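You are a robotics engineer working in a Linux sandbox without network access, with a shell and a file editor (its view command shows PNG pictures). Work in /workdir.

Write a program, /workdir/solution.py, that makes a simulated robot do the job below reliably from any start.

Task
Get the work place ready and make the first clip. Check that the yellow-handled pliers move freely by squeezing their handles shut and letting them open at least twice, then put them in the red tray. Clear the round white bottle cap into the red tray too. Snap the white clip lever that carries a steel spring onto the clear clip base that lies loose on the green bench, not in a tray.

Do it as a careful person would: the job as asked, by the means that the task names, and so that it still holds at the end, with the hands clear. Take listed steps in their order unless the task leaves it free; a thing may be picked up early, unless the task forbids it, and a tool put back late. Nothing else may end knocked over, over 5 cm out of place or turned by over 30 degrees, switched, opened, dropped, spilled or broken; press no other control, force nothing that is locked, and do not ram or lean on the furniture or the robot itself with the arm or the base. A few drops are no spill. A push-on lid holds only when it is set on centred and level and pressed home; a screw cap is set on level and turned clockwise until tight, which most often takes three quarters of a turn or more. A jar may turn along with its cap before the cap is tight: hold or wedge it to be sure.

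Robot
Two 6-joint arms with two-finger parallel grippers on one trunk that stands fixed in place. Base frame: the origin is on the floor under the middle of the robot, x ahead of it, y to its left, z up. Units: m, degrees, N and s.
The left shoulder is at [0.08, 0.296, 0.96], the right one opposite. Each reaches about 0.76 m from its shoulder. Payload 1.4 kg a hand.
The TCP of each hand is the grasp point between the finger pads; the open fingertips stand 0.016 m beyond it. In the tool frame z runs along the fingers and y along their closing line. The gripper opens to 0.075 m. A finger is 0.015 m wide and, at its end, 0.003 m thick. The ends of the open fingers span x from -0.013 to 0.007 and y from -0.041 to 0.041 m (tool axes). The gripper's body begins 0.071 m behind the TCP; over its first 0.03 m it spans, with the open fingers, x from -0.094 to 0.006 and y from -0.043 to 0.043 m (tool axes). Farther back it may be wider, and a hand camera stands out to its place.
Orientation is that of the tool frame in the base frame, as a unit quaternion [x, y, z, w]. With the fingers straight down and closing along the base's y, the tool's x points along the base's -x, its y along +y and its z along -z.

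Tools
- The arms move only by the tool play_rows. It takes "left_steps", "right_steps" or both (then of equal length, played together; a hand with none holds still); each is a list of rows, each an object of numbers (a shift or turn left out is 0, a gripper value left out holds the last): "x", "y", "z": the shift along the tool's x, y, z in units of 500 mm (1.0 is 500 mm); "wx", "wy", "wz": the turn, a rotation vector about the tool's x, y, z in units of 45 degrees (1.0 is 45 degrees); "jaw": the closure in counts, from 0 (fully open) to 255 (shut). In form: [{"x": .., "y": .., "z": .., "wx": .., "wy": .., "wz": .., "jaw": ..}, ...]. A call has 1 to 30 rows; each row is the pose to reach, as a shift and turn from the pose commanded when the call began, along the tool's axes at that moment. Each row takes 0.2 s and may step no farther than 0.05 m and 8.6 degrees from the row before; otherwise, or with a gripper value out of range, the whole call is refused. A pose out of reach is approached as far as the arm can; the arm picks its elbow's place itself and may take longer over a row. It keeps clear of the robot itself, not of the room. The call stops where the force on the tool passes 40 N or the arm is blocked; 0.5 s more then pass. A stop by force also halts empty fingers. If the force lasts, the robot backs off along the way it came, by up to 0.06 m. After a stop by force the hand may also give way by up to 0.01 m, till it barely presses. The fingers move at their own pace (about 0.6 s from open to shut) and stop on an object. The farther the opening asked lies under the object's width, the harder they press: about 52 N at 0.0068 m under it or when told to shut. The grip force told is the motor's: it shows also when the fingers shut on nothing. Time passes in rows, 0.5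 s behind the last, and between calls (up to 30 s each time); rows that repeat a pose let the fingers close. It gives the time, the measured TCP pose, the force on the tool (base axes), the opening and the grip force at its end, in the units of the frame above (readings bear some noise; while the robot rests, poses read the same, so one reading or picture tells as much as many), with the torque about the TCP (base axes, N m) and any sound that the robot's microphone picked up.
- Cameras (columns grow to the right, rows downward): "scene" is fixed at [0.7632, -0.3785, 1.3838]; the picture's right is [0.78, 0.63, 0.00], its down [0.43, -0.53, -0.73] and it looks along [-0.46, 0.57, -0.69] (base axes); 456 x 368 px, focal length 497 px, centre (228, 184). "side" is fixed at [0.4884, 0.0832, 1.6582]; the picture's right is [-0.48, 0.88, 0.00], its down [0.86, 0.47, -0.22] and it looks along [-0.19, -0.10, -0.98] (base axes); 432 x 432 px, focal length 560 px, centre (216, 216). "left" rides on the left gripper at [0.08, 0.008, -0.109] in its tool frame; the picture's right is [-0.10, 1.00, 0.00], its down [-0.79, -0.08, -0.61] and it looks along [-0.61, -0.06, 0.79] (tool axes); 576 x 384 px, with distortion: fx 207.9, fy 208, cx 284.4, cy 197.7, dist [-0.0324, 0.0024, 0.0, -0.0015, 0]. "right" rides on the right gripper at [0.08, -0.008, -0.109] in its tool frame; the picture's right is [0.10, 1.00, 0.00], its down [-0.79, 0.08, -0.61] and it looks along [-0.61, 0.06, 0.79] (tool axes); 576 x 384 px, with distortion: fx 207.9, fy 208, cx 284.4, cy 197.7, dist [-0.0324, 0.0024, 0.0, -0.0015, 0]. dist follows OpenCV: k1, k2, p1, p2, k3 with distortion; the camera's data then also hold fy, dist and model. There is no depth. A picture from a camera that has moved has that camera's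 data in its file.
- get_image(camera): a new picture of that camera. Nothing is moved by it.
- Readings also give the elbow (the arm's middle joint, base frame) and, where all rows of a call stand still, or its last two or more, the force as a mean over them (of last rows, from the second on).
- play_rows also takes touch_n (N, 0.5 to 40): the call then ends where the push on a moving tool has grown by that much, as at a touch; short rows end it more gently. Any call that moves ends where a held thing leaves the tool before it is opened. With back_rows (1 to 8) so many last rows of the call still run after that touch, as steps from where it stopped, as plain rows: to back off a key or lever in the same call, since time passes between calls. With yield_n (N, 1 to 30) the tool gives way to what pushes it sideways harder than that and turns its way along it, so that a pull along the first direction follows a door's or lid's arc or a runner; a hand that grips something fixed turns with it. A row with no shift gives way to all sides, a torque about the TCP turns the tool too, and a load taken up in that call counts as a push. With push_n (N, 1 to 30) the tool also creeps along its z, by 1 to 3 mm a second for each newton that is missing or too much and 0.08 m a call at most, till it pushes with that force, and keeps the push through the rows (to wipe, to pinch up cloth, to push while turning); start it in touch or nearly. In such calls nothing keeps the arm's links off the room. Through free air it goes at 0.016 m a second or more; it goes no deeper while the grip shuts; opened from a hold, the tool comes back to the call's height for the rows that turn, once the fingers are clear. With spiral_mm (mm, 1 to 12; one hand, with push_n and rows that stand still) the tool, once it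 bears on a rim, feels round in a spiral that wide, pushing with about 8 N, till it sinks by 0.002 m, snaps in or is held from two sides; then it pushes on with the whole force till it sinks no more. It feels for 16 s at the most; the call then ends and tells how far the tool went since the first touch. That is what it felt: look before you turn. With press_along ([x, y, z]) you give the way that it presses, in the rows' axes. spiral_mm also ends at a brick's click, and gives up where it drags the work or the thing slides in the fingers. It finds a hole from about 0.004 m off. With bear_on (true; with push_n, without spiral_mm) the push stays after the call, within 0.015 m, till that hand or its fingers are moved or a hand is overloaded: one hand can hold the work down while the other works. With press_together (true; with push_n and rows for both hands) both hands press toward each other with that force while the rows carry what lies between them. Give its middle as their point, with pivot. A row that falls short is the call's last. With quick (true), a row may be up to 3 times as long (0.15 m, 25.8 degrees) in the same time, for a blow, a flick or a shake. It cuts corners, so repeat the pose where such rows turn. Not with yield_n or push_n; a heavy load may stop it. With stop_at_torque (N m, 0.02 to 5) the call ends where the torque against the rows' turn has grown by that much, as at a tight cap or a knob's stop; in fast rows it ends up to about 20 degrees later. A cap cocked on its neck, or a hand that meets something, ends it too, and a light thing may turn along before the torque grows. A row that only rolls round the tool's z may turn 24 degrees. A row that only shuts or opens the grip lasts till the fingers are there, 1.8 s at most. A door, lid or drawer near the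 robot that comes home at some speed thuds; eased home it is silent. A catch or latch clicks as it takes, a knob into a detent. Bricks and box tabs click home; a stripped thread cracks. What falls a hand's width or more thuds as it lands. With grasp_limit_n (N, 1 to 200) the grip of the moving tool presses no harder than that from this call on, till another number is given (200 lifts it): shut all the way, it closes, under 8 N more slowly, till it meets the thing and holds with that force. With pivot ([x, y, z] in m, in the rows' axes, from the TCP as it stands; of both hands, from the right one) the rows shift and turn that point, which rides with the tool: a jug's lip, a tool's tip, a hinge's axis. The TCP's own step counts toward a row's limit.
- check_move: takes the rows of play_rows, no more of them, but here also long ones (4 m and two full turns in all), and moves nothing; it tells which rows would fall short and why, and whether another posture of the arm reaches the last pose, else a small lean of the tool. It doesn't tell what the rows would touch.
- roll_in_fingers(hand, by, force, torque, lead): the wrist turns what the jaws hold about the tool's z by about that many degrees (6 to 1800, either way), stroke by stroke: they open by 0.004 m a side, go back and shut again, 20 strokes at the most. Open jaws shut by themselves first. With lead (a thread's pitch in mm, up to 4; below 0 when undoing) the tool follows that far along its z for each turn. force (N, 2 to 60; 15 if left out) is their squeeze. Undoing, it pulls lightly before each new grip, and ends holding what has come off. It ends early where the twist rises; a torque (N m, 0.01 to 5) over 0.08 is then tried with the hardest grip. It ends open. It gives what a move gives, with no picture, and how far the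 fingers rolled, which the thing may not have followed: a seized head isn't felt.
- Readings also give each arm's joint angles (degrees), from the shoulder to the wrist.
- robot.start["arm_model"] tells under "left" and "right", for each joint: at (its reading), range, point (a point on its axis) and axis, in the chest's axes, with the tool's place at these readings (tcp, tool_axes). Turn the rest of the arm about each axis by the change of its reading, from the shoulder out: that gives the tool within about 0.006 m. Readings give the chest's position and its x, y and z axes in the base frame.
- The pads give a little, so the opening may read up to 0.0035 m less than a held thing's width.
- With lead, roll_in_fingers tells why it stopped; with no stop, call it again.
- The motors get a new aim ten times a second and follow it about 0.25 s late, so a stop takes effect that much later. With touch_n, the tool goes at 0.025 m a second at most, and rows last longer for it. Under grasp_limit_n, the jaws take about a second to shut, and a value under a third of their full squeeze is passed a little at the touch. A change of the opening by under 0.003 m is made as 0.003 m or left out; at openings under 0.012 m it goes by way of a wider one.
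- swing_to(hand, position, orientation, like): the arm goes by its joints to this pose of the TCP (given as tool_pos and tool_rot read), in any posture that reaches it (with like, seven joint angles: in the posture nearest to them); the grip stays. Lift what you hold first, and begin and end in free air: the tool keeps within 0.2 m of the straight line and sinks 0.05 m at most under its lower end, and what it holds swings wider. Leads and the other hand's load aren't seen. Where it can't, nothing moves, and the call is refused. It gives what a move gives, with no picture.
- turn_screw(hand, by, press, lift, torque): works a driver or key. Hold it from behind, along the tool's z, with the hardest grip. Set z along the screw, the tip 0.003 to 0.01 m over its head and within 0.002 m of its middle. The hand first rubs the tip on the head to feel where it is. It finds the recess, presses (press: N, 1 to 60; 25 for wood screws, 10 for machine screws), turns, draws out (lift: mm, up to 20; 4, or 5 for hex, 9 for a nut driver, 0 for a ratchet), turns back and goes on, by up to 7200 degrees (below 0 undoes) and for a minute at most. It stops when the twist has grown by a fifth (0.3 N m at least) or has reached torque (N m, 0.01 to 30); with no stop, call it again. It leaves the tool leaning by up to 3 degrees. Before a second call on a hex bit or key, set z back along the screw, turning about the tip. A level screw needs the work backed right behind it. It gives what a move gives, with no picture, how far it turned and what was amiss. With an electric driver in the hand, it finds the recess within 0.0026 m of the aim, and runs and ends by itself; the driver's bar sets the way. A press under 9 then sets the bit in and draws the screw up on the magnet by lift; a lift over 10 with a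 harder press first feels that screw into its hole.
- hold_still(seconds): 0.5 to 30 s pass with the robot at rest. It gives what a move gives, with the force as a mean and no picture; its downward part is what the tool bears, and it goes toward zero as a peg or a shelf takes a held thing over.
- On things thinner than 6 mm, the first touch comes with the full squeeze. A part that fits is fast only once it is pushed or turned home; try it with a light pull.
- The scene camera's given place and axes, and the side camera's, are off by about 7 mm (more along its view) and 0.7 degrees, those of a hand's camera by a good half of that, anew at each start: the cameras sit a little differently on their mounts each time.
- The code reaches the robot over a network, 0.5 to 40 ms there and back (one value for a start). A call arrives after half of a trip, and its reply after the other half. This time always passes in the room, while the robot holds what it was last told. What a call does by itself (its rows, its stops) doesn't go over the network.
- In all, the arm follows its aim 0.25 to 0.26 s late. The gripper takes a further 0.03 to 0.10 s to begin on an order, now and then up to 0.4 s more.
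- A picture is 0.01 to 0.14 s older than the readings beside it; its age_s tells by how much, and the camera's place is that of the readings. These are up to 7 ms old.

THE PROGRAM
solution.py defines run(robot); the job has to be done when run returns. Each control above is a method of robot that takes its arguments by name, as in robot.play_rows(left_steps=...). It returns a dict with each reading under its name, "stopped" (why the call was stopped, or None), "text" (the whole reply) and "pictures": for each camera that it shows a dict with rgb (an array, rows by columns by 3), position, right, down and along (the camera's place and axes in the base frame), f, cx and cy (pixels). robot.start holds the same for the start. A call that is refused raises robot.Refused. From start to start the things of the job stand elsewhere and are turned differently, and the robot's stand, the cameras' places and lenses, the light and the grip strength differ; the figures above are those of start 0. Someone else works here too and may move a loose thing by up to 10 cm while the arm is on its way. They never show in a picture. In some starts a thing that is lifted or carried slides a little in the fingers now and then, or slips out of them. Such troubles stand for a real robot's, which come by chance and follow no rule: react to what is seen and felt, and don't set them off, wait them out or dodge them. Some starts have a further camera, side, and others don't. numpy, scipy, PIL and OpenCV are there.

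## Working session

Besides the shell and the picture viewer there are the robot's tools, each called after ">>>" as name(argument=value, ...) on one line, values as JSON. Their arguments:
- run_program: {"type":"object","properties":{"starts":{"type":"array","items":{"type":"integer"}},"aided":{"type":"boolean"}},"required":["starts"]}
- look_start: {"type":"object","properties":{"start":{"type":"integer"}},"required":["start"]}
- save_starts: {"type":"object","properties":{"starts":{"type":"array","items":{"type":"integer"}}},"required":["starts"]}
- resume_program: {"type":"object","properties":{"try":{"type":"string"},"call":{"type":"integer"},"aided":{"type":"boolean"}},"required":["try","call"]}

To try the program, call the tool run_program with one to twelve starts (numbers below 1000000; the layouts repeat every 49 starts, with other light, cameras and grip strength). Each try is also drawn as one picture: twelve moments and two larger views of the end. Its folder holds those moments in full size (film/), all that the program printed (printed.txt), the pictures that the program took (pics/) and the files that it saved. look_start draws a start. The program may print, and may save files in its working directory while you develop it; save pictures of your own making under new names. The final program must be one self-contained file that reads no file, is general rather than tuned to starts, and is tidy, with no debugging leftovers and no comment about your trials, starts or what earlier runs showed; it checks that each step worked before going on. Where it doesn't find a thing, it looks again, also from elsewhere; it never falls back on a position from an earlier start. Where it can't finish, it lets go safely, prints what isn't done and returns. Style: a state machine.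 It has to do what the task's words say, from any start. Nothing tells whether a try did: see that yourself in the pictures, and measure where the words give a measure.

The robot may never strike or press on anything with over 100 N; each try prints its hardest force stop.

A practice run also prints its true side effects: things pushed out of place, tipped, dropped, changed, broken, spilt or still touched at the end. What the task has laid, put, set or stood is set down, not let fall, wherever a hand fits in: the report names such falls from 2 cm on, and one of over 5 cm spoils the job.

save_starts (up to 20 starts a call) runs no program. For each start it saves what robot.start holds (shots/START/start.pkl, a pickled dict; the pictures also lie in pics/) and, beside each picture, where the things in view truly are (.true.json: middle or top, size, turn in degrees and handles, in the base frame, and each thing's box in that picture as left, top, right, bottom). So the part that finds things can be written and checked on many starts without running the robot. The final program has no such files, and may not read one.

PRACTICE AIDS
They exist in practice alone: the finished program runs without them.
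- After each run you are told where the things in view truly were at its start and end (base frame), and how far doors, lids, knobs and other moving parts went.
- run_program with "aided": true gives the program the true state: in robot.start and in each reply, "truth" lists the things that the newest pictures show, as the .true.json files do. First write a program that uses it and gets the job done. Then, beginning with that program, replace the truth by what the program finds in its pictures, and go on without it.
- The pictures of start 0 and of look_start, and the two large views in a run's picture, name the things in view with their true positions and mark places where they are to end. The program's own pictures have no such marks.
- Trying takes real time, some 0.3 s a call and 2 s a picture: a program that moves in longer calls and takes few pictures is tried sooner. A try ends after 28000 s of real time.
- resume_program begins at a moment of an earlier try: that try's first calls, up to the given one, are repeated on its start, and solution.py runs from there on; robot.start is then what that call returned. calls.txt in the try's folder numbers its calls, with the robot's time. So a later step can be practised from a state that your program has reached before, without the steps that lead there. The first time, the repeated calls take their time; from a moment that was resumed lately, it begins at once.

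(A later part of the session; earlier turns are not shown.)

```bash
cd /workdir && wc -l src/*.py && cat src/e_arm.py
```

```text
  121 src/a_kin.py
  225 src/b_fit.py
  230 src/c_things.py
  251 src/d_map.py
  137 src/e_arm.py
  211 src/f_room.py
  159 src/g_clip.py
  314 src/h_job.py
 1648 total

# ---------------------------------------------------------------- moving an arm

JOINT_RANGE = np.array([[-120, -80, 16, -87.5, -88, -118], [120, 118, 170, 87.5, 88, 118]])
FRICTION_LAG = np.array([0.25, 0.75, 0.45, 0.28, 0.35, 0.3])
STIFFNESS = np.radians([80, 80, 80, 10, 10, 10])
SHOULDER, FINE_JOINTS = 1, [1, 3, 4]
FINGERTIP = np.array([0.0, 0.0, TIP_Z])


def hand_at(tip, facing, lean=0.0, bank=0.0):
    """Tool pose with its fingertips at `tip` and its camera toward `facing`, leant that way and banked aside."""
    rot = turn(z=facing) @ turn(y=lean) @ turn(x=180 + bank)
    return Pose(np.asarray(tip) - rot @ FINGERTIP, rot)


def lowest_corner(tool, gap):
    corners = [(x * MM, side * (gap / 2 + 3 * MM), z * MM) for x, z in ((6, 17), (-5.9, 14.5)) for side in (1, -1)]
    return tool(corners)[:, 2].min()


def between(start, end, share):
    return Pose(start.pos + share * (end.pos - start.pos), turn(*share * turn_of(end.rot @ start.rot.T)) @ start.rot)


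class Arm:
    """Moves one arm to true poses, allowing for its joints' errors and friction.

    `load` is the kind of thing in the fingers and `held` the pose of its shape in the tool's axes."""

    def __init__(self, hand, robot, estimate):
        self.hand, self.robot, self.estimate = hand, robot, estimate
        self.load, self.held, self.heard = None, None, ""
        self.read(robot.start)
        self.command = self.joints

    def read(self, reply):
        self.joints = inverse(self.hand, read_pose(reply, self.hand))
        self.gap = reply[self.hand + "_finger_gap"]
        self.force = np.array(reply[self.hand + "_ft_force"])
        self.heard += " ".join(line for line in reply["text"].splitlines() if line.startswith("heard"))

    @property
    def tool(self):
        return self.estimate.tool(self.hand, self.joints)

    def play(self, path, gap=None, **options):
        """Run through joint commands, one to a row."""
        for first in range(0, len(path), 30):
            part, origin, rows = path[first:first + 30], forward(self.hand, self.command).inv(), []
            for joints in part:
                step = origin @ forward(self.hand, joints)
                values = map(float, [*step.pos / 0.5, *turn_of(step.rot) / 45])
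                rows.append(dict(zip(("x", "y", "z", "wx", "wy", "wz"), values)))
                if gap is not None:
                    rows[-1]["jaw"] = int(round(255 * np.clip(1 - gap / FULL_GAP, 0, 1)))
            reply = self.robot.play_rows(**{self.hand + "_steps": rows}, **options)
            self.read(reply)
            trouble = reply["stopped"] or ("out of reach" in reply["text"] and "a pose was out of reach")
            self.command = self.joints if trouble else part[-1]
            if self.load and self.gap < 0.006:
                trouble = f"the {self.load.name} slipped out of the fingers"
                self.load = None
            if trouble:
                raise Setback(f"{self.hand} arm: {trouble}")

    def follow(self, waypoints, pace=0.04, force=0.0, **options):
        """Pass through joint readings, each joint commanded ahead by its friction, bearing down with a force."""
        path, reached, command, lead = [], self.joints, self.command, self.lead_for(force, FINGERTIP)
        for joints in waypoints:
            goal = np.clip(joints + lead + FRICTION_LAG * np.tanh((joints - reached) / 0.1), *JOINT_RANGE)
            probes = [forward(self.hand, command + (goal - command) * share) for share in np.linspace(0, 1, 9)]
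            count = int(8 * np.max(np.array([apart(a, b) for a, b in zip(probes, probes[1:])]) / [pace, 7.5])) + 1
            path += [command + (goal - command) * (row + 1) / count for row in range(count)]
            reached, command = joints, goal
        self.play(path, **options)

    def line(self, start, end, spacing=0.02):
        count = int(np.max(np.array(apart(start, end)) / [spacing, 7])) + 1
        return [self.estimate.joints_for(self.hand, between(start, end, (row + 1) / count)) for row in range(count)]

    def glide(self, tool, spacing=0.02, **options):
        self.follow(self.line(self.tool, tool, spacing), **options)

    def slopes(self, point):
        """How far (m) a point of the tool moves for one degree of each joint."""
        here = self.tool(point)
        return np.array([self.estimate.tool(self.hand, self.joints + step)(point) - here
                         for step in 0.01 * np.eye(6)]) / 0.01

    def nudge(self, shift, point=FINGERTIP):
        """Move a point of the tool a little, in one row and by the joints that do it most exactly."""
        slopes = self.slopes(point)[FINE_JOINTS]
        steps = np.linalg.solve(slopes.T, shift)
        way = np.sign(steps) * (np.abs(steps) * np.linalg.norm(slopes, axis=1) > 0.12 * MM)
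        slack = 0.55 * FRICTION_LAG[FINE_JOINTS] - way * (self.command - self.joints)[FINE_JOINTS]
        command = self.command.copy()
        command[FINE_JOINTS] += way * (np.abs(steps) + np.maximum(slack, 0))
        self.play([command])
        if self.force[2] > 12:
            raise Setback("something holds the hand up")

    def settle(self, place, within, tries=12):
        """Nudge the fingertips till they are within (sideways, upward) of a place."""
        for _ in range(tries):
            miss = place - self.tool(FINGERTIP)
            if np.hypot(*miss[:2]) < within[0] and abs(miss[2]) < within[1]:
                return
            self.nudge(0.7 * miss * min(1.0, 0.008 / np.linalg.norm(miss)))

    def dip(self, depth):
        """Lower the hand (below 0: raise it) by the shoulder alone, which leaves the soft wrist as it is."""
        step = -depth / self.slopes(FINGERTIP)[SHOULDER, 2]
        command = self.command.copy()
        command[SHOULDER] = self.joints[SHOULDER] + step + np.sign(step) * FRICTION_LAG[SHOULDER]
        self.play([command])

    def lead_for(self, force, point):
        """How far each joint has to be commanded ahead for a point of the tool to bear down with a force (N)."""
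        return np.degrees(self.slopes(point)) @ (-force * UP) / STIFFNESS

    def press(self, force, point=FINGERTIP):
        goal = self.joints + self.lead_for(force, point)
        self.play([self.command + (goal - self.command) * share for share in (0.35, 0.7, 1.0)])

    def lower_onto(self, height, beyond=0.014):
        """Sink till something holds the hand up; the fingertips are expected to stop near this height."""
        start = self.tool
        for aim in np.arange(height - 0.003, height - beyond - 0.001, -0.002):
            self.follow(self.line(self.tool, start.raised(aim - start(FINGERTIP)[2]), 0.004), pace=0.008)
            if self.tool(FINGERTIP)[2] - aim > 0.003 and self.force[2] > 3.5:
                return True
        return False

    def grip(self, gap, rows=2, **options):
        self.play([self.command] * rows, gap=gap, **options)
        return self.gap
```

```bash
cd /workdir && cat src/f_room.py
```

```text
# ---------------------------------------------------------------- free space and the choice of grasps

CELL, GRID_CORNER, GRID_SIZE = 0.005, np.array([0.1, -0.45, BENCH_Z]), (150, 190, 29)
PLENTY, EASY, FEASIBLE = 12.0, 4.0, -1.0
FAR, TRUNK_X = 0.04, 0.16
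VESSEL_HEIGHTS = ((is_yellow, 0.019), (is_red, 0.029), (is_light_blue, 0.103))


def hand_wires():
    """Edges of one finger with the jaws shut, and of the gripper's body and its camera, in the tool's axes."""
    sections = [(16, -5, 3), (0, -19, 7), (-14, -30, 9), (-32, -45, 19), (-50, -65, 22)]
    finger = prism(1, 1, box(-94, 6, 0, 25), -68, -55)
    for (z0, x0, y0), (z1, x1, y1) in zip(sections, sections[1:]):
        finger += walls(1, box(x0, 6, 0, y0), z0, box(x1, 6, 0, y1), z1)
    body = prism(1, 1, box(-94, 6, -50, 50), -110, -71) + prism(1, 1, box(60, 100, -30, 30), -130, -92)
    return wire(Shape(finger).loops(Pose()), 6 * MM), wire(Shape(body).loops(Pose()), 12 * MM)


FINGER_WIRE, BODY_WIRE = hand_wires()


@lru_cache(maxsize=32)
def hand_points(gap):
    finger = FINGER_WIRE + [0, gap / 2, 0]
    return np.vstack([finger, finger * [1, -1, 1], BODY_WIRE])


def nearest(tree, points):
    return min(tree.query(points, distance_upper_bound=FAR)[0].min(), FAR)


def with_content(mask):
    """The pixels of trays and baskets, and of what lies in them."""
    count, labels, stats, _ = cv2.connectedComponentsWithStats(cv2.dilate(np.uint8(mask), np.ones((3, 3), np.uint8)))
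    filled = np.zeros(mask.shape, np.uint8)
    for label in 1 + np.flatnonzero(stats[1:count, cv2.CC_STAT_AREA] > 200):
        cv2.fillConvexPoly(filled, cv2.convexHull(cv2.findNonZero(np.uint8(labels == label))), 1)
    return filled > 0


class Room:
    """What stands on the bench: space is solid until the bench, or a vessel of known height, has been seen below it."""

    def __init__(self, estimate, views):
        self.estimate = estimate
        self.points = np.float32(GRID_CORNER + CELL * np.moveaxis(np.indices(GRID_SIZE), 0, -1))
        free = np.logical_or.reduce([self.seen_through(view) for view in views])
        free[..., 0] |= self.under_things()
        labels, _ = ndimage.label(ndimage.binary_opening(free[..., 0], iterations=2))
        bench = labels == 1 + np.argmax(np.bincount(labels.ravel(), minlength=2)[1:])
        taken = ndimage.binary_opening(np.maximum.accumulate(bench, axis=0) & ~free[..., 0], np.ones((3, 3)))
        self.elbow_room = CELL * ndimage.distance_transform_edt(ndimage.binary_fill_holes(bench) & ~taken)
        overhang = CELL * ndimage.distance_transform_edt(~taken)[..., None]
        labels, _ = ndimage.label(~free & (overhang <= 0.012 + 0.3 * (self.points[..., 2] - BENCH_Z)))
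        self.solid = cKDTree(self.points[np.isin(labels, labels[..., 0]) & (labels > 0)])

    def seen_through(self, view):
        rgb, view.pose = cv2.GaussianBlur(view.rgb, (0, 0), 1.0), self.estimate.camera(view)
        tops = np.where(is_bench(rgb), 0, 255).astype(np.uint8)
        for colour, height in VESSEL_HEIGHTS:
            tops[with_content(colour(rgb))] = np.ceil(height / CELL)
        tops = cv2.dilate(tops | 255 * view.hidden, np.ones((3, 3), np.uint8))
        return np.dstack([view.sample(np.uint8(tops <= level), self.points[:, :, level]) > 0
                          for level in range(GRID_SIZE[2])])

    def under_things(self):
        covered = np.zeros(GRID_SIZE[:2], np.uint8)
        for kind in self.estimate.things():
            cells = self.cells(self.estimate.place(kind)(kind.outline))[:, ::-1]
            cv2.fillConvexPoly(covered, cv2.convexHull(np.ascontiguousarray(cells)), 1)
        return ndimage.binary_dilation(covered, iterations=2)

    @staticmethod
    def cells(points):
        return np.clip(np.round((points - GRID_CORNER)[:, :2] / CELL), 0, np.array(GRID_SIZE[:2]) - 1).astype(np.int32)

    def clearance(self, points, spared):
        """Distance of points from the known things, but for those spared, and from all else on the bench."""
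        things = [nearest(kind.edges, self.estimate.place(kind).inv()(points))
                  for kind in self.estimate.things() if kind not in spared]
        return min(things, default=FAR), nearest(self.solid, points)

    def room_round(self, kind, pose):
        """How far a thing at this pose would lie from all else, and from the bench's edge."""
        points = pose(kind.edges.data[::4])
        return min(self.elbow_room[tuple(self.cells(points).T)].min(), self.clearance(points, [kind])[0])

    def spots(self, kind):
        """Poses on the bare bench at which a thing could lie with room round it."""
        here = self.estimate.place(kind)(kind.mark) if self.estimate.knows(kind) else np.array([*WORK_CENTRE, 0])
        for centre in self.points[::5, ::5, 0][self.elbow_room[::5, ::5] > 0.04]:
            if np.hypot(*(centre[:2] - WORK_CENTRE)) < 0.25:
                for yaw in range(0, 360, 30):
                    pose = on_bench(centre - turn(z=yaw) @ kind.mark, yaw)
                    if self.room_round(kind, pose) > 0.028:
                        yield np.hypot(*(centre - here)[:2]), pose


class Grasp:
    """The tool's pose in the frame of a thing, with the fingers' opening, the grip's force and the widths that it may
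    find, the fingertips' rise over the bench, and the offset from which they come (all lengths in mm). `twist` is
    how the jaws move the thing as they shut; `spare` is the ease that has to be kept in reserve."""

    def __init__(self, tool, opening, force=0, widths=(0, 0), rise=0, approach=(0, 0, 15), twist=None, cost=0, spare=0):
        self.tool, self.force, self.twist, self.cost, self.spare = tool, force, twist or Pose(), cost, spare
        self.opening, self.widths, self.rise = opening * MM, np.array(widths) * MM, rise * MM
        self.approach, self.letting_go = np.array(approach) * MM, (opening - 4) * MM


def grasps(along, facings, leans, banks, opening, force, widths, rise=0.0, askew=(0,), flat=False):
    """Grasps at a place along a thing's axis, with the fingertips just over the bench. Jaws that are set askew turn
    the thing as they shut; a flat thing is taken with the lowest part of the slanted fingertips."""
    found, place = [], Pose((along * MM, 0, 0))
    for facing, lean, bank, skew in product(facings, leans, banks, askew):
        tool = hand_at(place.pos, facing, lean, bank) @ Pose((-5 * MM * flat * np.tanh((lean + 12) / 25), 0, 0))
        cost = 0.06 * abs(lean - 8) + 0.4 * max(lean - 38, 0) + 0.3 * abs(bank) + 0.12 * abs(skew)
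        found.append(Grasp(tool.raised(rise * MM - lowest_corner(tool, opening * MM)), opening, force, widths, rise,
                           twist=place @ Pose(rot=turn(z=skew)) @ place.inv(), cost=cost))
    return found


LEANS = (-28, -20, -10, 0, 10, 20, 30, 38)
CARRYING = {PLIERS: grasps(-2, (0, 180), LEANS, (0, 8, -8), 28, 40, (13, 20), rise=0.5),
            CAP: grasps(0, range(0, 360, 20), (-15, 0, 12, 24, 32, 36, 41, 44), (0,), 38, 10, (22, 31), rise=2.5),
            BASE: grasps(-4, (0, 180), LEANS + (44,), (0,), 28, 12, (10, 20), askew=(0, 15, -15, 30, -30), flat=True),
            LEVER: grasps(-3, (0, 180), LEANS, (0,), 28, 15, (13, 20), rise=0.5, flat=True)}
SQUEEZING = grasps(45, (0, 180), LEANS, (0,), 75, 45, (35, 56))

Option = namedtuple("Option", "ease hand grasp goal", defaults=(None, None, None))


def free_choice(choices):
    return [Option(PLENTY - grasp.cost, hand, grasp) for hand in HANDS for grasp in choices]


def easiest(options):
    return sorted((option for option in options if option.hand), key=lambda option: -option.ease)[:10]


class Planner:
    """Chooses hand, grasp and goal by their ease: the least of what the joints and the surroundings have to spare.
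    Tool poses at which something has failed count as less easy."""

    def __init__(self, estimate, room):
        self.estimate, self.room, self.failures = estimate, room, []

    def ease(self, kind, option, pose, gap, to_beat):
        grasp, tool = option.grasp, pose @ option.grasp.tool
        ease = min(joint_room(self.estimate.joints_for(option.hand, tool)) - grasp.spare, PLENTY)
        share = 1 - grasp.cost / PLENTY
        if min(ease, share * ease) > to_beat:
            points, (back, _, low) = tool(hand_points(gap)), tool(BODY_WIRE).min(0)
            things, others = self.room.clearance(np.vstack([points, points + pose.rot @ grasp.approach]), [kind])
            room = min(3 * things - 4 * MM, 0.86 * others - 3.5 * MM, low - BENCH_Z - 2 * MM, back - TRUNK_X)
            ease = min(ease, room / MM - grasp.spare)
            share *= 0.6 ** sum(hand == option.hand and np.all(np.less(apart(tool, failed), (0.03, 15)))
                                for hand, failed in self.failures)
        return min(ease, share * ease)

    def best_at(self, kind, pose, options):
        """The easiest of these options for a thing that lies at this pose."""
        best = Option(FEASIBLE)
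        for option in sorted(options, key=lambda option: -option.ease):
            if option.ease <= best.ease:
                break
            ease = min(option.ease, self.ease(kind, option, pose @ option.grasp.twist, option.grasp.opening, best.ease))
            if ease > best.ease:
                best = option._replace(ease=ease)
        return best

    def carrying(self, kind, goals, options):
        """These options, each with its easiest goal among pairs of ease and pose."""
        goals, found = sorted(goals, key=lambda goal: -goal[0]), []
        for option in options:
            best = Option(FEASIBLE)
            for bound, goal in goals:
                if min(bound, option.ease) <= best.ease:
                    break
                ease = min(bound, option.ease, self.ease(kind, option, goal, option.grasp.letting_go, best.ease))
                if ease > best.ease:
                    best = option._replace(ease=ease, goal=goal)
            found += [best] * bool(best.hand)
        return found

    def relay(self, kind, options):
        """The easiest way to carry a thing to a spot on the bench at which one of these options is easy."""
        place, options = self.estimate.place(kind), easiest(options)
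        picks = easiest([self.best_at(kind, place, [option]) for option in free_choice(CARRYING[kind])])
        spots = self.room.spots(kind) if picks else []
        goals = [(self.best_at(kind, spot, options).ease - 12 * way, spot) for way, spot in spots]
        return (easiest(self.carrying(kind, goals, picks)) + [Option(FEASIBLE)])[0]

    def pliers_goals(self):
        """Poses in the tray that leave a pocket beside the nose, best with the handles away from the other things."""
        goals, stowed = [], STOWED[PLIERS]
        for end, side, (aside, yaw, ease) in product((0, 180), (1, -1), ((12, 11, PLENTY), (9, 7, 6.0))):
            place = self.estimate.place(TRAY) @ Pose(rot=turn(z=end)) @ Pose((0, -side * aside * MM, 0), turn(z=side * yaw))
            things, _ = self.room.clearance(place(PLIERS.edges.data), [PLIERS, TRAY])
            goals.append((ease - 0.15 * (FAR - things) / MM, place @ stowed.rest))
        return goals

    def cap_goals(self):
        """Poses on the tray's floor that are open from above."""
        tray, goals = self.estimate.place(TRAY), []
        column = np.vstack([face(1, arc(0, 0, 14.15), z)[0][1] for z in range(5, 45, 4)])
        for x in np.linspace(-24, 24, 9) * MM:
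            room, y = max((self.room.clearance(tray(column + (x, y, 0)), [CAP])[0], y) for y in np.arange(-18, 19) * MM)
            place = tray((x, y, 0))
            goals += [(3 * room / MM - 4, on_bench(place, yaw) @ STOWED[CAP].rest) for yaw in range(0, 360, 20)]
        return goals
```

```bash
cd /workdir && cat src/h_job.py
```

```text
# ---------------------------------------------------------------- the skills

PARKED = np.array([0, -10, 80, 75, 0, 0.0])
LOOKOUTS = np.array([[-32, 33, 80, 57, 0, -25.0], [-20, 33, 85, 60, 0, 70.0]])
MIRROR = {"left": np.ones(6), "right": np.array([-1, 1, 1, 1, -1, -1.0])}
LOOK_HEIGHT = 0.09


class Worker:
    """Looks round, takes things and sets them down. One arm works while the other is parked."""

    def __init__(self, robot):
        self.estimate = Estimate()
        self.arms = {hand: Arm(hand, robot, self.estimate) for hand in HANDS}
        self.eyes = Eyes(robot, self.estimate, self.arms)
        self.room = self.planner = self.attempt = None

    def rise(self, arm, height=0.14):
        arm.glide(arm.tool.raised(max(0.0, BENCH_Z + height - arm.tool(FINGERTIP)[2])))

    def park(self, arm):
        if np.abs(arm.joints - PARKED).max() > 3:
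            self.rise(arm)
            arm.follow([PARKED])

    def use(self, hand):
        for other in HANDS:
            if other != hand:
                self.park(self.arms[other])
        return self.arms[hand]

    def fixed_views(self):
        return (self.eyes.view(camera) for camera in self.eyes.fixed)

    def hand_views(self):
        """Pictures from high up, from two places for each empty hand."""
        for hand in () if any(arm.load for arm in self.arms.values()) else HANDS:
            arm = self.use(hand)
            self.rise(arm)
            for joints in LOOKOUTS:
                arm.follow([joints * MIRROR[hand]], gap=FULL_GAP)
                yield self.eyes.view(hand)

    def parked_views(self):
        for arm in self.arms.values():
            self.park(arm)
        yield from self.fixed_views()

    def find(self, *kinds):
        """Look for one thing in any of its forms, with one camera after the other; returns the form seen."""
        for kind in kinds:
            self.estimate.forget(kind)
        for view in chain(self.hand_views(), self.parked_views()):
            seen = self.eyes.scan(view, kinds)
            for kind in kinds:
                if kind in seen:
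                    return kind
        raise Setback(f"no camera shows the {kinds[0].name}")

    def need(self, *kinds):
        for kind in kinds:
            if not self.estimate.knows(kind):
                self.find(kind)

    def travel(self, arm, goal, **options):
        """Go to a tool pose, no higher than it takes to stay clear of everything."""
        first, last = arm.joints, self.estimate.joints_for(arm.hand, goal)
        count = int(np.abs(last - first).max() / 6) + 2
        shares = np.linspace(0, 1, count)
        poses = [self.estimate.tool(arm.hand, first + share * (last - first)) for share in shares]
        ends = np.interp(shares, (0, 1), (arm.tool(FINGERTIP)[2], goal(FINGERTIP)[2]))
        points = hand_points(options.get("gap", arm.gap))
        if arm.load:
            points = np.vstack([points, arm.held(arm.load.shape.points)])
        for height in BENCH_Z + np.arange(0.02, 0.17, 0.01):
            route = [pose.raised(max(height, end) - pose(FINGERTIP)[2]) for pose, end in zip(poses, ends)]
            if all(min(self.room.clearance(pose(points), [])) > 0.012 for pose in route):
                break
        level = [self.estimate.joints_for(arm.hand, pose) for pose in route[1:]]
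        arm.follow(arm.line(arm.tool, route[0]) + level + arm.line(route[-1], goal), pace=0.025, **options)

    def reach(self, kind, option):
        """Bring the fingers down to a thing, looking at it on the way, and feel for the height."""
        arm, grasp, planned = self.use(option.hand), option.grasp, self.estimate.place(kind)

        def tool(height):
            place = self.estimate.place(kind)
            return (place if kind.period else Pose(place.pos, planned.rot)).raised(height) @ grasp.twist @ grasp.tool

        self.attempt = arm.hand, tool(0)
        self.travel(arm, tool(LOOK_HEIGHT), gap=FULL_GAP)
        self.eyes.watch(arm.hand, kind, has_to_show=True)
        for height in (0.04, 0.016):
            arm.glide(tool(height), gap=grasp.opening)
            self.eyes.watch(arm.hand, kind)
        arm.settle(tool(0.014)(FINGERTIP), (0.001, 0.002))
        floor = tool(-grasp.rise)(FINGERTIP)[2]
        for _ in range(3):
            if not arm.lower_onto(floor) or arm.tool(FINGERTIP)[2] > floor + 0.008:
                raise Setback(f"the fingers did not get down to the {kind.name}")
            self.estimate.take_height(arm.hand, lambda: arm.tool(FINGERTIP)[2:] - floor + 0.9 * MM, 0.4 * MM)
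            landing = arm.joints
            arm.dip(-grasp.rise - 0.001)
            for _ in range(2):
                self.eyes.watch(arm.hand, kind, alone=True)
                arm.settle(tool(0)(FINGERTIP), (0.8 * MM, 0.5 * MM))
            if abs((tool(0).inv() @ self.estimate.tool(arm.hand, landing))(FINGERTIP)[1]) < 0.0035:
                break  # otherwise a finger may have landed on the thing itself
        if not grasp.rise:
            arm.dip(0.002)
        return arm

    def take(self, kind, option):
        arm, grasp = self.reach(kind, option), option.grasp
        held = arm.tool.inv() @ self.estimate.place(kind) @ grasp.twist
        arm.grip(0, rows=5, grasp_limit_n=4)
        arm.grip(0, grasp_limit_n=grasp.force)
        self.estimate.forget(kind)
        if not grasp.widths[0] < arm.gap < grasp.widths[1]:
            raise Setback(f"the fingers missed the {kind.name}")
        arm.load, arm.held = kind, Pose(held.pos * [1, 0, 1], grasp.tool.inv().rot) @ kind.rest
        arm.glide(arm.tool.raised(0.018), spacing=0.005)
        return arm

    def release(self, arm, opening):
        arm.play([arm.joints])
        arm.load = None
        arm.grip(opening, rows=3)
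        arm.glide(arm.tool.raised(0.045), spacing=0.008)

    def set_down(self, arm, goal, opening, form, landmark=None):
        """Lower the held thing till it is borne, and let go. `goal` is its pose, from the landmark if there is one."""
        def pose():
            return self.estimate.place(landmark) @ goal if landmark else goal

        def tool(height):
            return pose().raised(height) @ form.rest @ arm.held.inv()

        self.travel(arm, tool(0.045))
        if landmark:
            if not set(self.eyes.scan(self.eyes.view(arm.hand))) & {landmark, *STOWED.values()}:
                self.eyes.lose(landmark)
            arm.glide(tool(0.028))
            arm.settle(tool(0.028)(FINGERTIP), (0.001, 0.002))
        arm.glide(tool(0.007), spacing=0.005)
        arm.settle(tool(0.006)(FINGERTIP), (0.0015, 0.002), tries=5)
        floor = tool(0)(FINGERTIP)[2]
        if not arm.lower_onto(floor) or arm.tool(FINGERTIP)[2] > floor + 0.012:
            raise Setback(f"the {form.name} did not come to rest at the right height")
        self.estimate.expect(form, pose(), 0.008)
        self.release(arm, opening)

    def confirm(self, arm, form):
        """Look at a thing that has just been let go."""
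        self.rise(arm, LOOK_HEIGHT + 0.02)
        arm.grip(FULL_GAP)
        if form not in self.eyes.scan(self.eyes.view(arm.hand), [form]):
            self.eyes.lose(form)

    def carry(self, kind, option, form, landmark=None):
        goal = self.estimate.place(landmark).inv() @ option.goal if landmark else option.goal
        arm = self.take(kind, option)
        self.set_down(arm, goal @ kind.rest @ form.rest.inv(), option.grasp.letting_go, form, landmark)
        self.confirm(arm, form)

    def choose(self, kind, options, enough=EASY):
        """The easiest option; where none is easy enough, the thing is first brought to a better spot."""
        for move in range(3):
            best = self.planner.best_at(kind, self.estimate.place(kind), options)
            if best.ease >= enough or move == 2:
                break
            relay = self.planner.relay(kind, options)
            if relay.ease <= best.ease + 2 * bool(best.hand):
                break
            self.carry(kind, relay, kind)
        if not best.hand:
            raise Setback(f"the {kind.name} cannot be reached")
        return best

    def put_aside(self, arm):
        """Set what the hand holds down on the nearest free spot of the bench."""
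        kind, grasp = arm.load, Grasp(arm.load.rest @ arm.held.inv(), arm.gap / MM + 12)
        below = arm.tool(arm.held.pos)
        goals = [(PLENTY - 50 * np.hypot(*(spot.pos - below)[:2]), spot) for _, spot in self.room.spots(kind)]
        for option in self.planner.carrying(kind, goals, [Option(PLENTY, arm.hand, grasp)]):
            return self.set_down(arm, option.goal, grasp.letting_go, kind)
        self.let_go(arm)

    def let_go(self, arm):
        """Lower what the hand holds onto whatever is under it."""
        arm.lower_onto(BENCH_Z + 0.04, beyond=0.055)
        self.release(arm, arm.gap + 0.008)

    def free_hands(self):
        """Set down what a hand still holds, open it and lift it clear."""
        for arm in self.arms.values():
            for kind in (TRAY, BASE):
                if arm.load and arm.load is not kind and not self.estimate.knows(kind):
                    self.rise(arm, 0.045)
                    any(kind in self.eyes.scan(self.eyes.view(name), [kind]) for name in [arm.hand, *self.eyes.fixed])
            if arm.load:
                self.put_aside(arm)
            elif arm.tool(FINGERTIP)[2] < BENCH_Z + 0.04:
                self.release(arm, min(arm.gap + 0.01, FULL_GAP))


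# ---------------------------------------------------------------- the job

class State(Enum):
    SURVEY = "finding the things"
    CHECK_PLIERS = "checking the pliers"
    STOW_PLIERS = "putting the pliers in the tray"
    STOW_CAP = "putting the cap in the tray"
    MAKE_CLIP = "snapping the lever onto the base"
    WITHDRAW = "taking the hands away"
    END = "end"


class Job(Worker):
    """The state machine. A state that meets a setback is entered again, with free hands and after a new look."""

    TRIES = 7

    def __init__(self, robot):
        super().__init__(robot)
        self.robot, self.snapped = robot, False
        self.machine = {  # state: its action, the next state, and the next state when it has to be given up
            State.SURVEY: (self.survey, State.CHECK_PLIERS, State.WITHDRAW),
            State.CHECK_PLIERS: (self.check_pliers, State.STOW_PLIERS, State.STOW_PLIERS),
            State.STOW_PLIERS: (lambda: self.stow(PLIERS), State.STOW_CAP, State.STOW_CAP),
            State.STOW_CAP: (lambda: self.stow(CAP), State.MAKE_CLIP, State.MAKE_CLIP),
            State.MAKE_CLIP: (self.make_clip, State.WITHDRAW, State.WITHDRAW),
            State.WITHDRAW: (self.withdraw, State.END, State.END)}

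    def run(self):
        state, setbacks, done = State.SURVEY, Counter(), set()
        while state is not State.END:
            action, following, instead = self.machine[state]
            try:
                if state is not State.WITHDRAW or not setbacks[state]:
                    self.free_hands()
                action()
                done.add(state)
                state = following
            except (Setback, self.robot.Refused) as setback:
                print(f"Setback in {state.value}: {setback}")
                self.estimate.unsettle()
                if self.attempt:
                    self.planner.failures.append(self.attempt)
                    self.attempt = None
                setbacks[state] += 1
                if setbacks[state] == self.TRIES:
                    state = instead
        undone = [state.value for state in self.machine if state not in done]
        print("Not done: " + "; ".join(undone) if undone else "The job is done.")

    def survey(self):
        views = []
        for view in chain(self.fixed_views(), self.hand_views()):
            self.eyes.scan(view, [kind for kind in KINDS if not self.estimate.knows(kind)])
            views.append(view)
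        self.room = Room(self.estimate, views)
        self.planner = Planner(self.estimate, self.room)

    def check_pliers(self):
        self.need(PLIERS)
        option = self.choose(PLIERS, free_choice(SQUEEZING))
        arm, (least, most) = self.reach(PLIERS, option), option.grasp.widths
        for _ in range(3):
            shut = arm.grip(0, rows=7, grasp_limit_n=option.grasp.force)
            arm.grip(FULL_GAP, rows=4)
            if not least < shut < most:
                raise Setback("the pliers' handles did not shut")
        self.release(arm, FULL_GAP)
        self.estimate.expect(PLIERS, self.estimate.place(PLIERS), 0.008)
        self.confirm(arm, PLIERS)

    def stow(self, kind):
        stowed = STOWED[kind]
        self.need(TRAY)
        if not self.estimate.knows(kind) and self.find(kind, stowed) is stowed:
            return
        goals = self.planner.pliers_goals() if kind is PLIERS else self.planner.cap_goals()
        option = self.choose(kind, self.planner.carrying(kind, goals, free_choice(CARRYING[kind])))
        self.carry(kind, option, stowed, landmark=TRAY)

    def make_clip(self):
        if self.snapped:
            return
        self.need(LEVER, BASE)
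        option = self.choose(LEVER, free_choice([LEVER_GRASP]), enough=0.0)
        self.choose(BASE, [Option(PLENTY, option.hand, SEAT_GRASP)])
        arm = self.take(LEVER, option)
        seating = Seating(arm, self.eyes)
        self.attempt = arm.hand, seating.tool_for((0, 0, 0))
        self.travel(arm, seating.tool_for(BEHIND).raised(0.01))
        self.snapped = seating.run()
        floor = arm.tool(FINGERTIP)[2]
        if not seating.base_comes_along():
            self.snapped = False
            raise Setback("the lever did not snap onto the base")
        arm.lower_onto(floor)
        self.release(arm, option.grasp.letting_go)

    def withdraw(self):
        for arm in self.arms.values():
            if arm.load:
                self.let_go(arm)
            self.park(arm)


def run(robot):
    Job(robot).run()
```

```bash
cd /workdir && cat src/g_clip.py; cat dev/mk.sh dev/dbg.py dev/quiet.py
```

```text
# ---------------------------------------------------------------- setting the lever on the base

SEATED = Pose((-2.8 * MM, 0, 4.0 * MM))
NOTCHES = np.array([-1.3 * MM, 0, 0])
ON_POSTS, HOVER = 3.9 * MM, 1.4 * MM
BEHIND = np.array([-24, 0, 11])
HELD_LEVER = lever_shape(shaded=True)

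LEVER_GRASP, = grasps(-8.0, [0], [23], [0], 28, 35, (13, 19), rise=1.3)
SEAT_GRASP = Grasp(SEATED @ LEVER.rest.inv() @ LEVER_GRASP.tool, 28, approach=BEHIND, spare=9)


class Odds:
    """Where the lever has to land, as sight measures it, for the posts to enter; each miss lowers the odds there."""

    LIKELIEST = np.array([-0.4, 0.0]) * MM

    def __init__(self):
        self.grid = self.LIKELIEST + 0.1 * MM * np.moveaxis(np.mgrid[-30:31, -20:21], 0, -1)
        self.odds = self.bell(self.LIKELIEST, (0.6, 0.35)) + 0.02 * self.bell(self.LIKELIEST, (1.3, 0.8))

    def bell(self, middle, spread):
        return np.exp(-0.5 * np.square((self.grid - middle) / MM / spread).sum(-1))

    def aim(self):
        return self.grid.reshape(-1, 2)[np.argmax(ndimage.gaussian_filter(self.odds, 4))]

    def missed_at(self, landing):
        self.odds *= 1 - 0.55 * self.bell(landing, (0.4, 0.28))


class Seating:
    """Brings the held lever's two notches down over the base's two posts and presses it home.

    The notches leave half a millimetre of play and the loose base gives way to any push from the side, so the lever is
    lined up by sight just over the posts and dipped; where it lands on them, it is lifted and lined up anew."""

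    def __init__(self, arm, eyes):
        self.arm, self.eyes, self.estimate, self.odds = arm, eyes, eyes.estimate, Odds()

    @property
    def notches(self):
        return self.arm.held(NOTCHES)

    def offset(self):
        """Where the lever's notches are from their seat, in the base's axes."""
        return (self.estimate.place(BASE) @ SEATED).inv()(self.arm.tool(self.notches)) - NOTCHES

    def tool_for(self, offset):
        return self.estimate.place(BASE) @ Pose(np.array(offset) * MM) @ SEATED @ self.arm.held.inv()

    def see_lever(self, view):
        """Measure where the lever sits between the fingers, whose pads set its turn."""
        own, fingers, guess = view.from_pose(self.estimate.lens(view)), fingers_at(Pose(), view.gap), self.arm.held
        match = Match(own, fingers + [(HELD_LEVER, guess)], margin=8, window=own.pixels(guess(HELD_LEVER.points)))
        shift = match.locate(lambda x, y: fingers + [(HELD_LEVER, guess.moved((x, y, 0)))])
        if match.quality < 0.6:
            raise Setback("the lever does not sit in the fingers as it should")
        self.arm.held = guess.moved(shift)

    def base_end_from(self, place):
        """How far the base's round end, which shows beyond the lever, is from a place; None if it does not show."""
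        match = Match(self.eyes.view(self.arm.hand), BASE.parts(place), margin=10)
        shift = match.locate(lambda x, y: BASE.parts(place.moved((x, y, 0))))
        return shift if match.quality > 0.6 else None

    def see_base_end(self):
        place = self.estimate.place(BASE)
        shift = self.base_end_from(place)
        if shift is None:
            self.eyes.lose(BASE)
        self.estimate.expect(BASE, place.moved(shift), 0.003)

    def stand_behind(self):
        """From behind the base both parts show whole, which gives the turn between them."""
        arm = self.arm
        arm.glide(arm.tool.raised(max(0.0, BEHIND[2] * MM - self.offset()[2])), spacing=0.004)
        for _ in range(3):
            arm.glide(self.tool_for(BEHIND))
            self.estimate.expect(BASE, self.estimate.place(BASE), 0.008)
            self.see_lever(self.eyes.watch(arm.hand, BASE, has_to_show=True, alone=True))
            distance, angle = apart(arm.tool, self.tool_for(BEHIND))
            if distance < 0.006 and angle < 2:
                break
        if distance > 0.012 or angle > 4:
            raise Setback("the hand does not get behind the base")
        arm.glide(self.tool_for((0, 0, 9)), spacing=0.005)

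    def line_up(self, aim, height, within):
        """Hover so that a dip would bring the notches to the aim at the height of the posts' tops."""
        slope = self.arm.slopes(self.notches)[SHOULDER] @ self.estimate.place(BASE).rot
        for patience in np.linspace(1, 2, 12):
            self.see_base_end()
            offset = self.offset()
            miss = aim - (offset + slope / slope[2] * (ON_POSTS - offset[2]))[:2]
            rise = ON_POSTS + height - offset[2]
            if np.hypot(*miss) < within * patience and abs(rise) < 0.7 * height:
                return
            shift = np.r_[miss, 0] + slope / slope[2] * rise * (abs(rise) > 0.4 * height)
            self.arm.nudge(0.7 * self.estimate.place(BASE).rot @ shift, self.notches)

    def rests_on_posts(self):
        self.estimate.take_height(self.arm.hand, lambda: self.offset()[2:] - ON_POSTS, 0.3 * MM)

    def feel_posts(self):
        """Rest the lever's plate on the posts, to learn their height exactly."""
        self.line_up(np.array([-3.5 * MM, 0]), 0.003, 0.001)
        for _ in range(8):
            before = self.offset()[2]
            self.arm.dip(0.004)
            if before - self.offset()[2] < 0.0006 and before < ON_POSTS + 0.004:
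                self.rests_on_posts()
                return self.lift()
        raise Setback("the base's posts were not felt")

    def lift(self):
        for _ in range(5):
            rise = ON_POSTS + HOVER - self.offset()[2]
            if rise < 0.3 * HOVER:
                return
            self.arm.dip(-rise)

    def dips_in(self):
        """One try to get the posts into the notches."""
        self.line_up(self.odds.aim(), HOVER, 0.33 * MM)
        for _ in range(2):
            self.arm.dip(0.004)
        if self.offset()[2] < ON_POSTS - 1.3 * MM:
            return True
        self.rests_on_posts()
        self.see_base_end()
        self.odds.missed_at(self.offset()[:2])
        self.lift()
        return False

    def press_home(self):
        self.arm.heard = ""
        for force in (5, 9, 13, 16, 19, 22, 26):
            if "snap" not in self.arm.heard:
                self.arm.press(force, self.notches)
        self.arm.press(1, self.notches)
        return "snap" in self.arm.heard

    def base_comes_along(self):
        """A light pull shows whether the parts have joined."""
        self.arm.glide(self.arm.tool.raised(0.009), spacing=0.003)
        shift = self.base_end_from(self.arm.tool @ self.arm.held @ SEATED.inv())
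        return shift is not None and np.linalg.norm(shift) < 3 * MM

    def run(self):
        """Returns whether the snap was heard."""
        for attempt in range(10):
            self.stand_behind()
            if attempt == 0:
                self.feel_posts()
            if any(self.dips_in() for _ in range(3)):
                return self.press_home()
        raise Setback("the posts did not enter the lever's notches")
cd /workdir; cat src/[a-z]_*.py dev/rec.py "$@" > solution.py

import time as _time
def _wrap(cls,name,after):
    old=getattr(cls,name)
    def new(self,*a,**k):
        t=_time.process_time(); r=old(self,*a,**k); after(self,r,_time.process_time()-t,*a,**k); return r
    setattr(cls,name,new)
RB=[None]
def P(*a): print('[%d]'%RB[0].n,*a,flush=True)
def _tp(n):
    try: return RB[0].tp(n)
    except KeyError: return np.zeros(3),0,0
def _opt(o):
    if not o.hand: return 'none'
    r=(o.grasp.twist@o.grasp.tool).rot; return '%s ease %.1f face %.0f lean %.0f bank %.0f'%(o.hand,o.ease,heading(r[:,0]),np.degrees(np.arcsin(-r[2,0])),np.degrees(np.arcsin(r[2,1])))+(' goal %s %.0f'%((o.goal.pos[:2]*1000).round(),o.goal.yaw) if o.goal else '')
def _err(E,k):
    p,y,t=_tp(k.name); e=E.place(k); c=e({'pliers':[.0165,-.011,0]}.get(k.name,[0,0,0]))*1000
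    return '%s %s %.0f'%(k.name,(c-p)[:2].round(),wrap(e.yaw-y) if k.period==360 else 0)
_wrap(Job,'survey',lambda s,r,t:P('survey %.0fs'%t,[_err(s.estimate,k) for k in s.estimate.things()]))
_wrap(Planner,'relay',lambda s,r,t,k,o:P('relay %.1fs'%t,k.name,_opt(r)))
_wrap(Worker,'choose',lambda s,r,t,k,o,**kw:P('choose',k.name,_opt(r)))
_wrap(Worker,'find',lambda s,r,t,*k:P('found',_err(s.estimate,r),r in KINDS))
_wrap(Worker,'reach',lambda s,r,t,k,o:P('reached',k.name,'miss',((s.estimate.place(k)@o.grasp.twist@o.grasp.tool).pos-r.tool.pos)*-1000 if k.period else '','q',r.joints.round()))
_wrap(Worker,'take',lambda s,r,t,k,o,**kw:P('took',k.name,'gap %.1f'%(r.gap*1000),'held',r.held.pos*1000))
_wrap(Worker,'confirm',lambda s,r,t,a,k:P('confirmed',_err(s.estimate,k),'true z,tilt',_tp(k.name)[0][2],_tp(k.name)[2]))
def _tr():
    (a,ya,ta),(b,yb,tb)=_tp('lever'),_tp('base'); return 'T %s %d %d|%d'%(((a-b)@turn(z=yb)+[2.8,0,-1]).round(),wrap(ya-yb),ta,tb)
_wrap(Seating,'stand_behind',lambda s,r,t:P('behind gap %.1f'%(s.arm.gap*1000),'held',s.arm.held.pos*1000,'q',s.arm.joints.round(),_tr()))
_wrap(Seating,'line_up',lambda s,r,t,aim,h,w:P('  lined aim',aim*1000,'at',s.offset()*1000))
_rp=Seating.rests_on_posts
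def _l(s):
    s.z0=s.offset()[2]*1000; _rp(s)
Seating.rests_on_posts=_l
_wrap(Odds,'missed_at',lambda s,r,t,l:P('  missed at',l*1000,'z %.1f'%RB[0].seat.z0,_tr()))
_wrap(Seating,'__init__',lambda s,r,t,*a:setattr(RB[0],'seat',s))
_wrap(Seating,'feel_posts',lambda s,r,t:P('  felt at z %.1f'%s.z0))
_wrap(Seating,'dips_in',lambda s,r,t:r and P('  IN',s.offset()*1000))
_bf=Seating.base_end_from
def _b(s,p):
    s.last=r=_bf(s,p); return r
Seating.base_end_from=_b
_wrap(Seating,'base_comes_along',lambda s,r,t:P('pull',r,None if s.last is None else s.last*1000,_tr(),'base z',_tp('base')[0][2]))
_press=Arm.press
def _p(a,f,pt=FINGERTIP):
    _press(a,f,pt); P('    press',f,'z %.1f'%((a.tool(pt)[2]-.754)*1000),'Fz',a.force[2],'gap %.1f'%(a.gap*1000),a.heard[-20:])
Arm.press=_p
def run(robot):
    RB[0]=rb=Rec(robot)
    try:
        job=Job(rb)
        for st in globals().get('SKIP',()): job.machine[st]=(lambda:None,)+job.machine[st][1:]
        job.run()
    finally: rb.save()
_wrap(Worker,'set_down',lambda s,r,t,a,g,o,f,*k:P('set down',f.name))
_wrap(Arm,'lower_onto',lambda s,r,t,h,**k:P('  lowered',r,'%.1f above, Fz %.1f'%((s.tool(FINGERTIP)[2]-h)*1000,s.force[2])))

_run0=run
def run(robot):
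    import sys,io,builtins
    real=sys.stdout; sys.stdout=f=open('dbg.txt','w')
    try: _run0(robot)
    finally:
        sys.stdout=real; f.close()
        L=open('dbg.txt').read().splitlines(); print('\n'.join([l for l in L if l.startswith(('Setback','Not','The job'))][-6:]))
```

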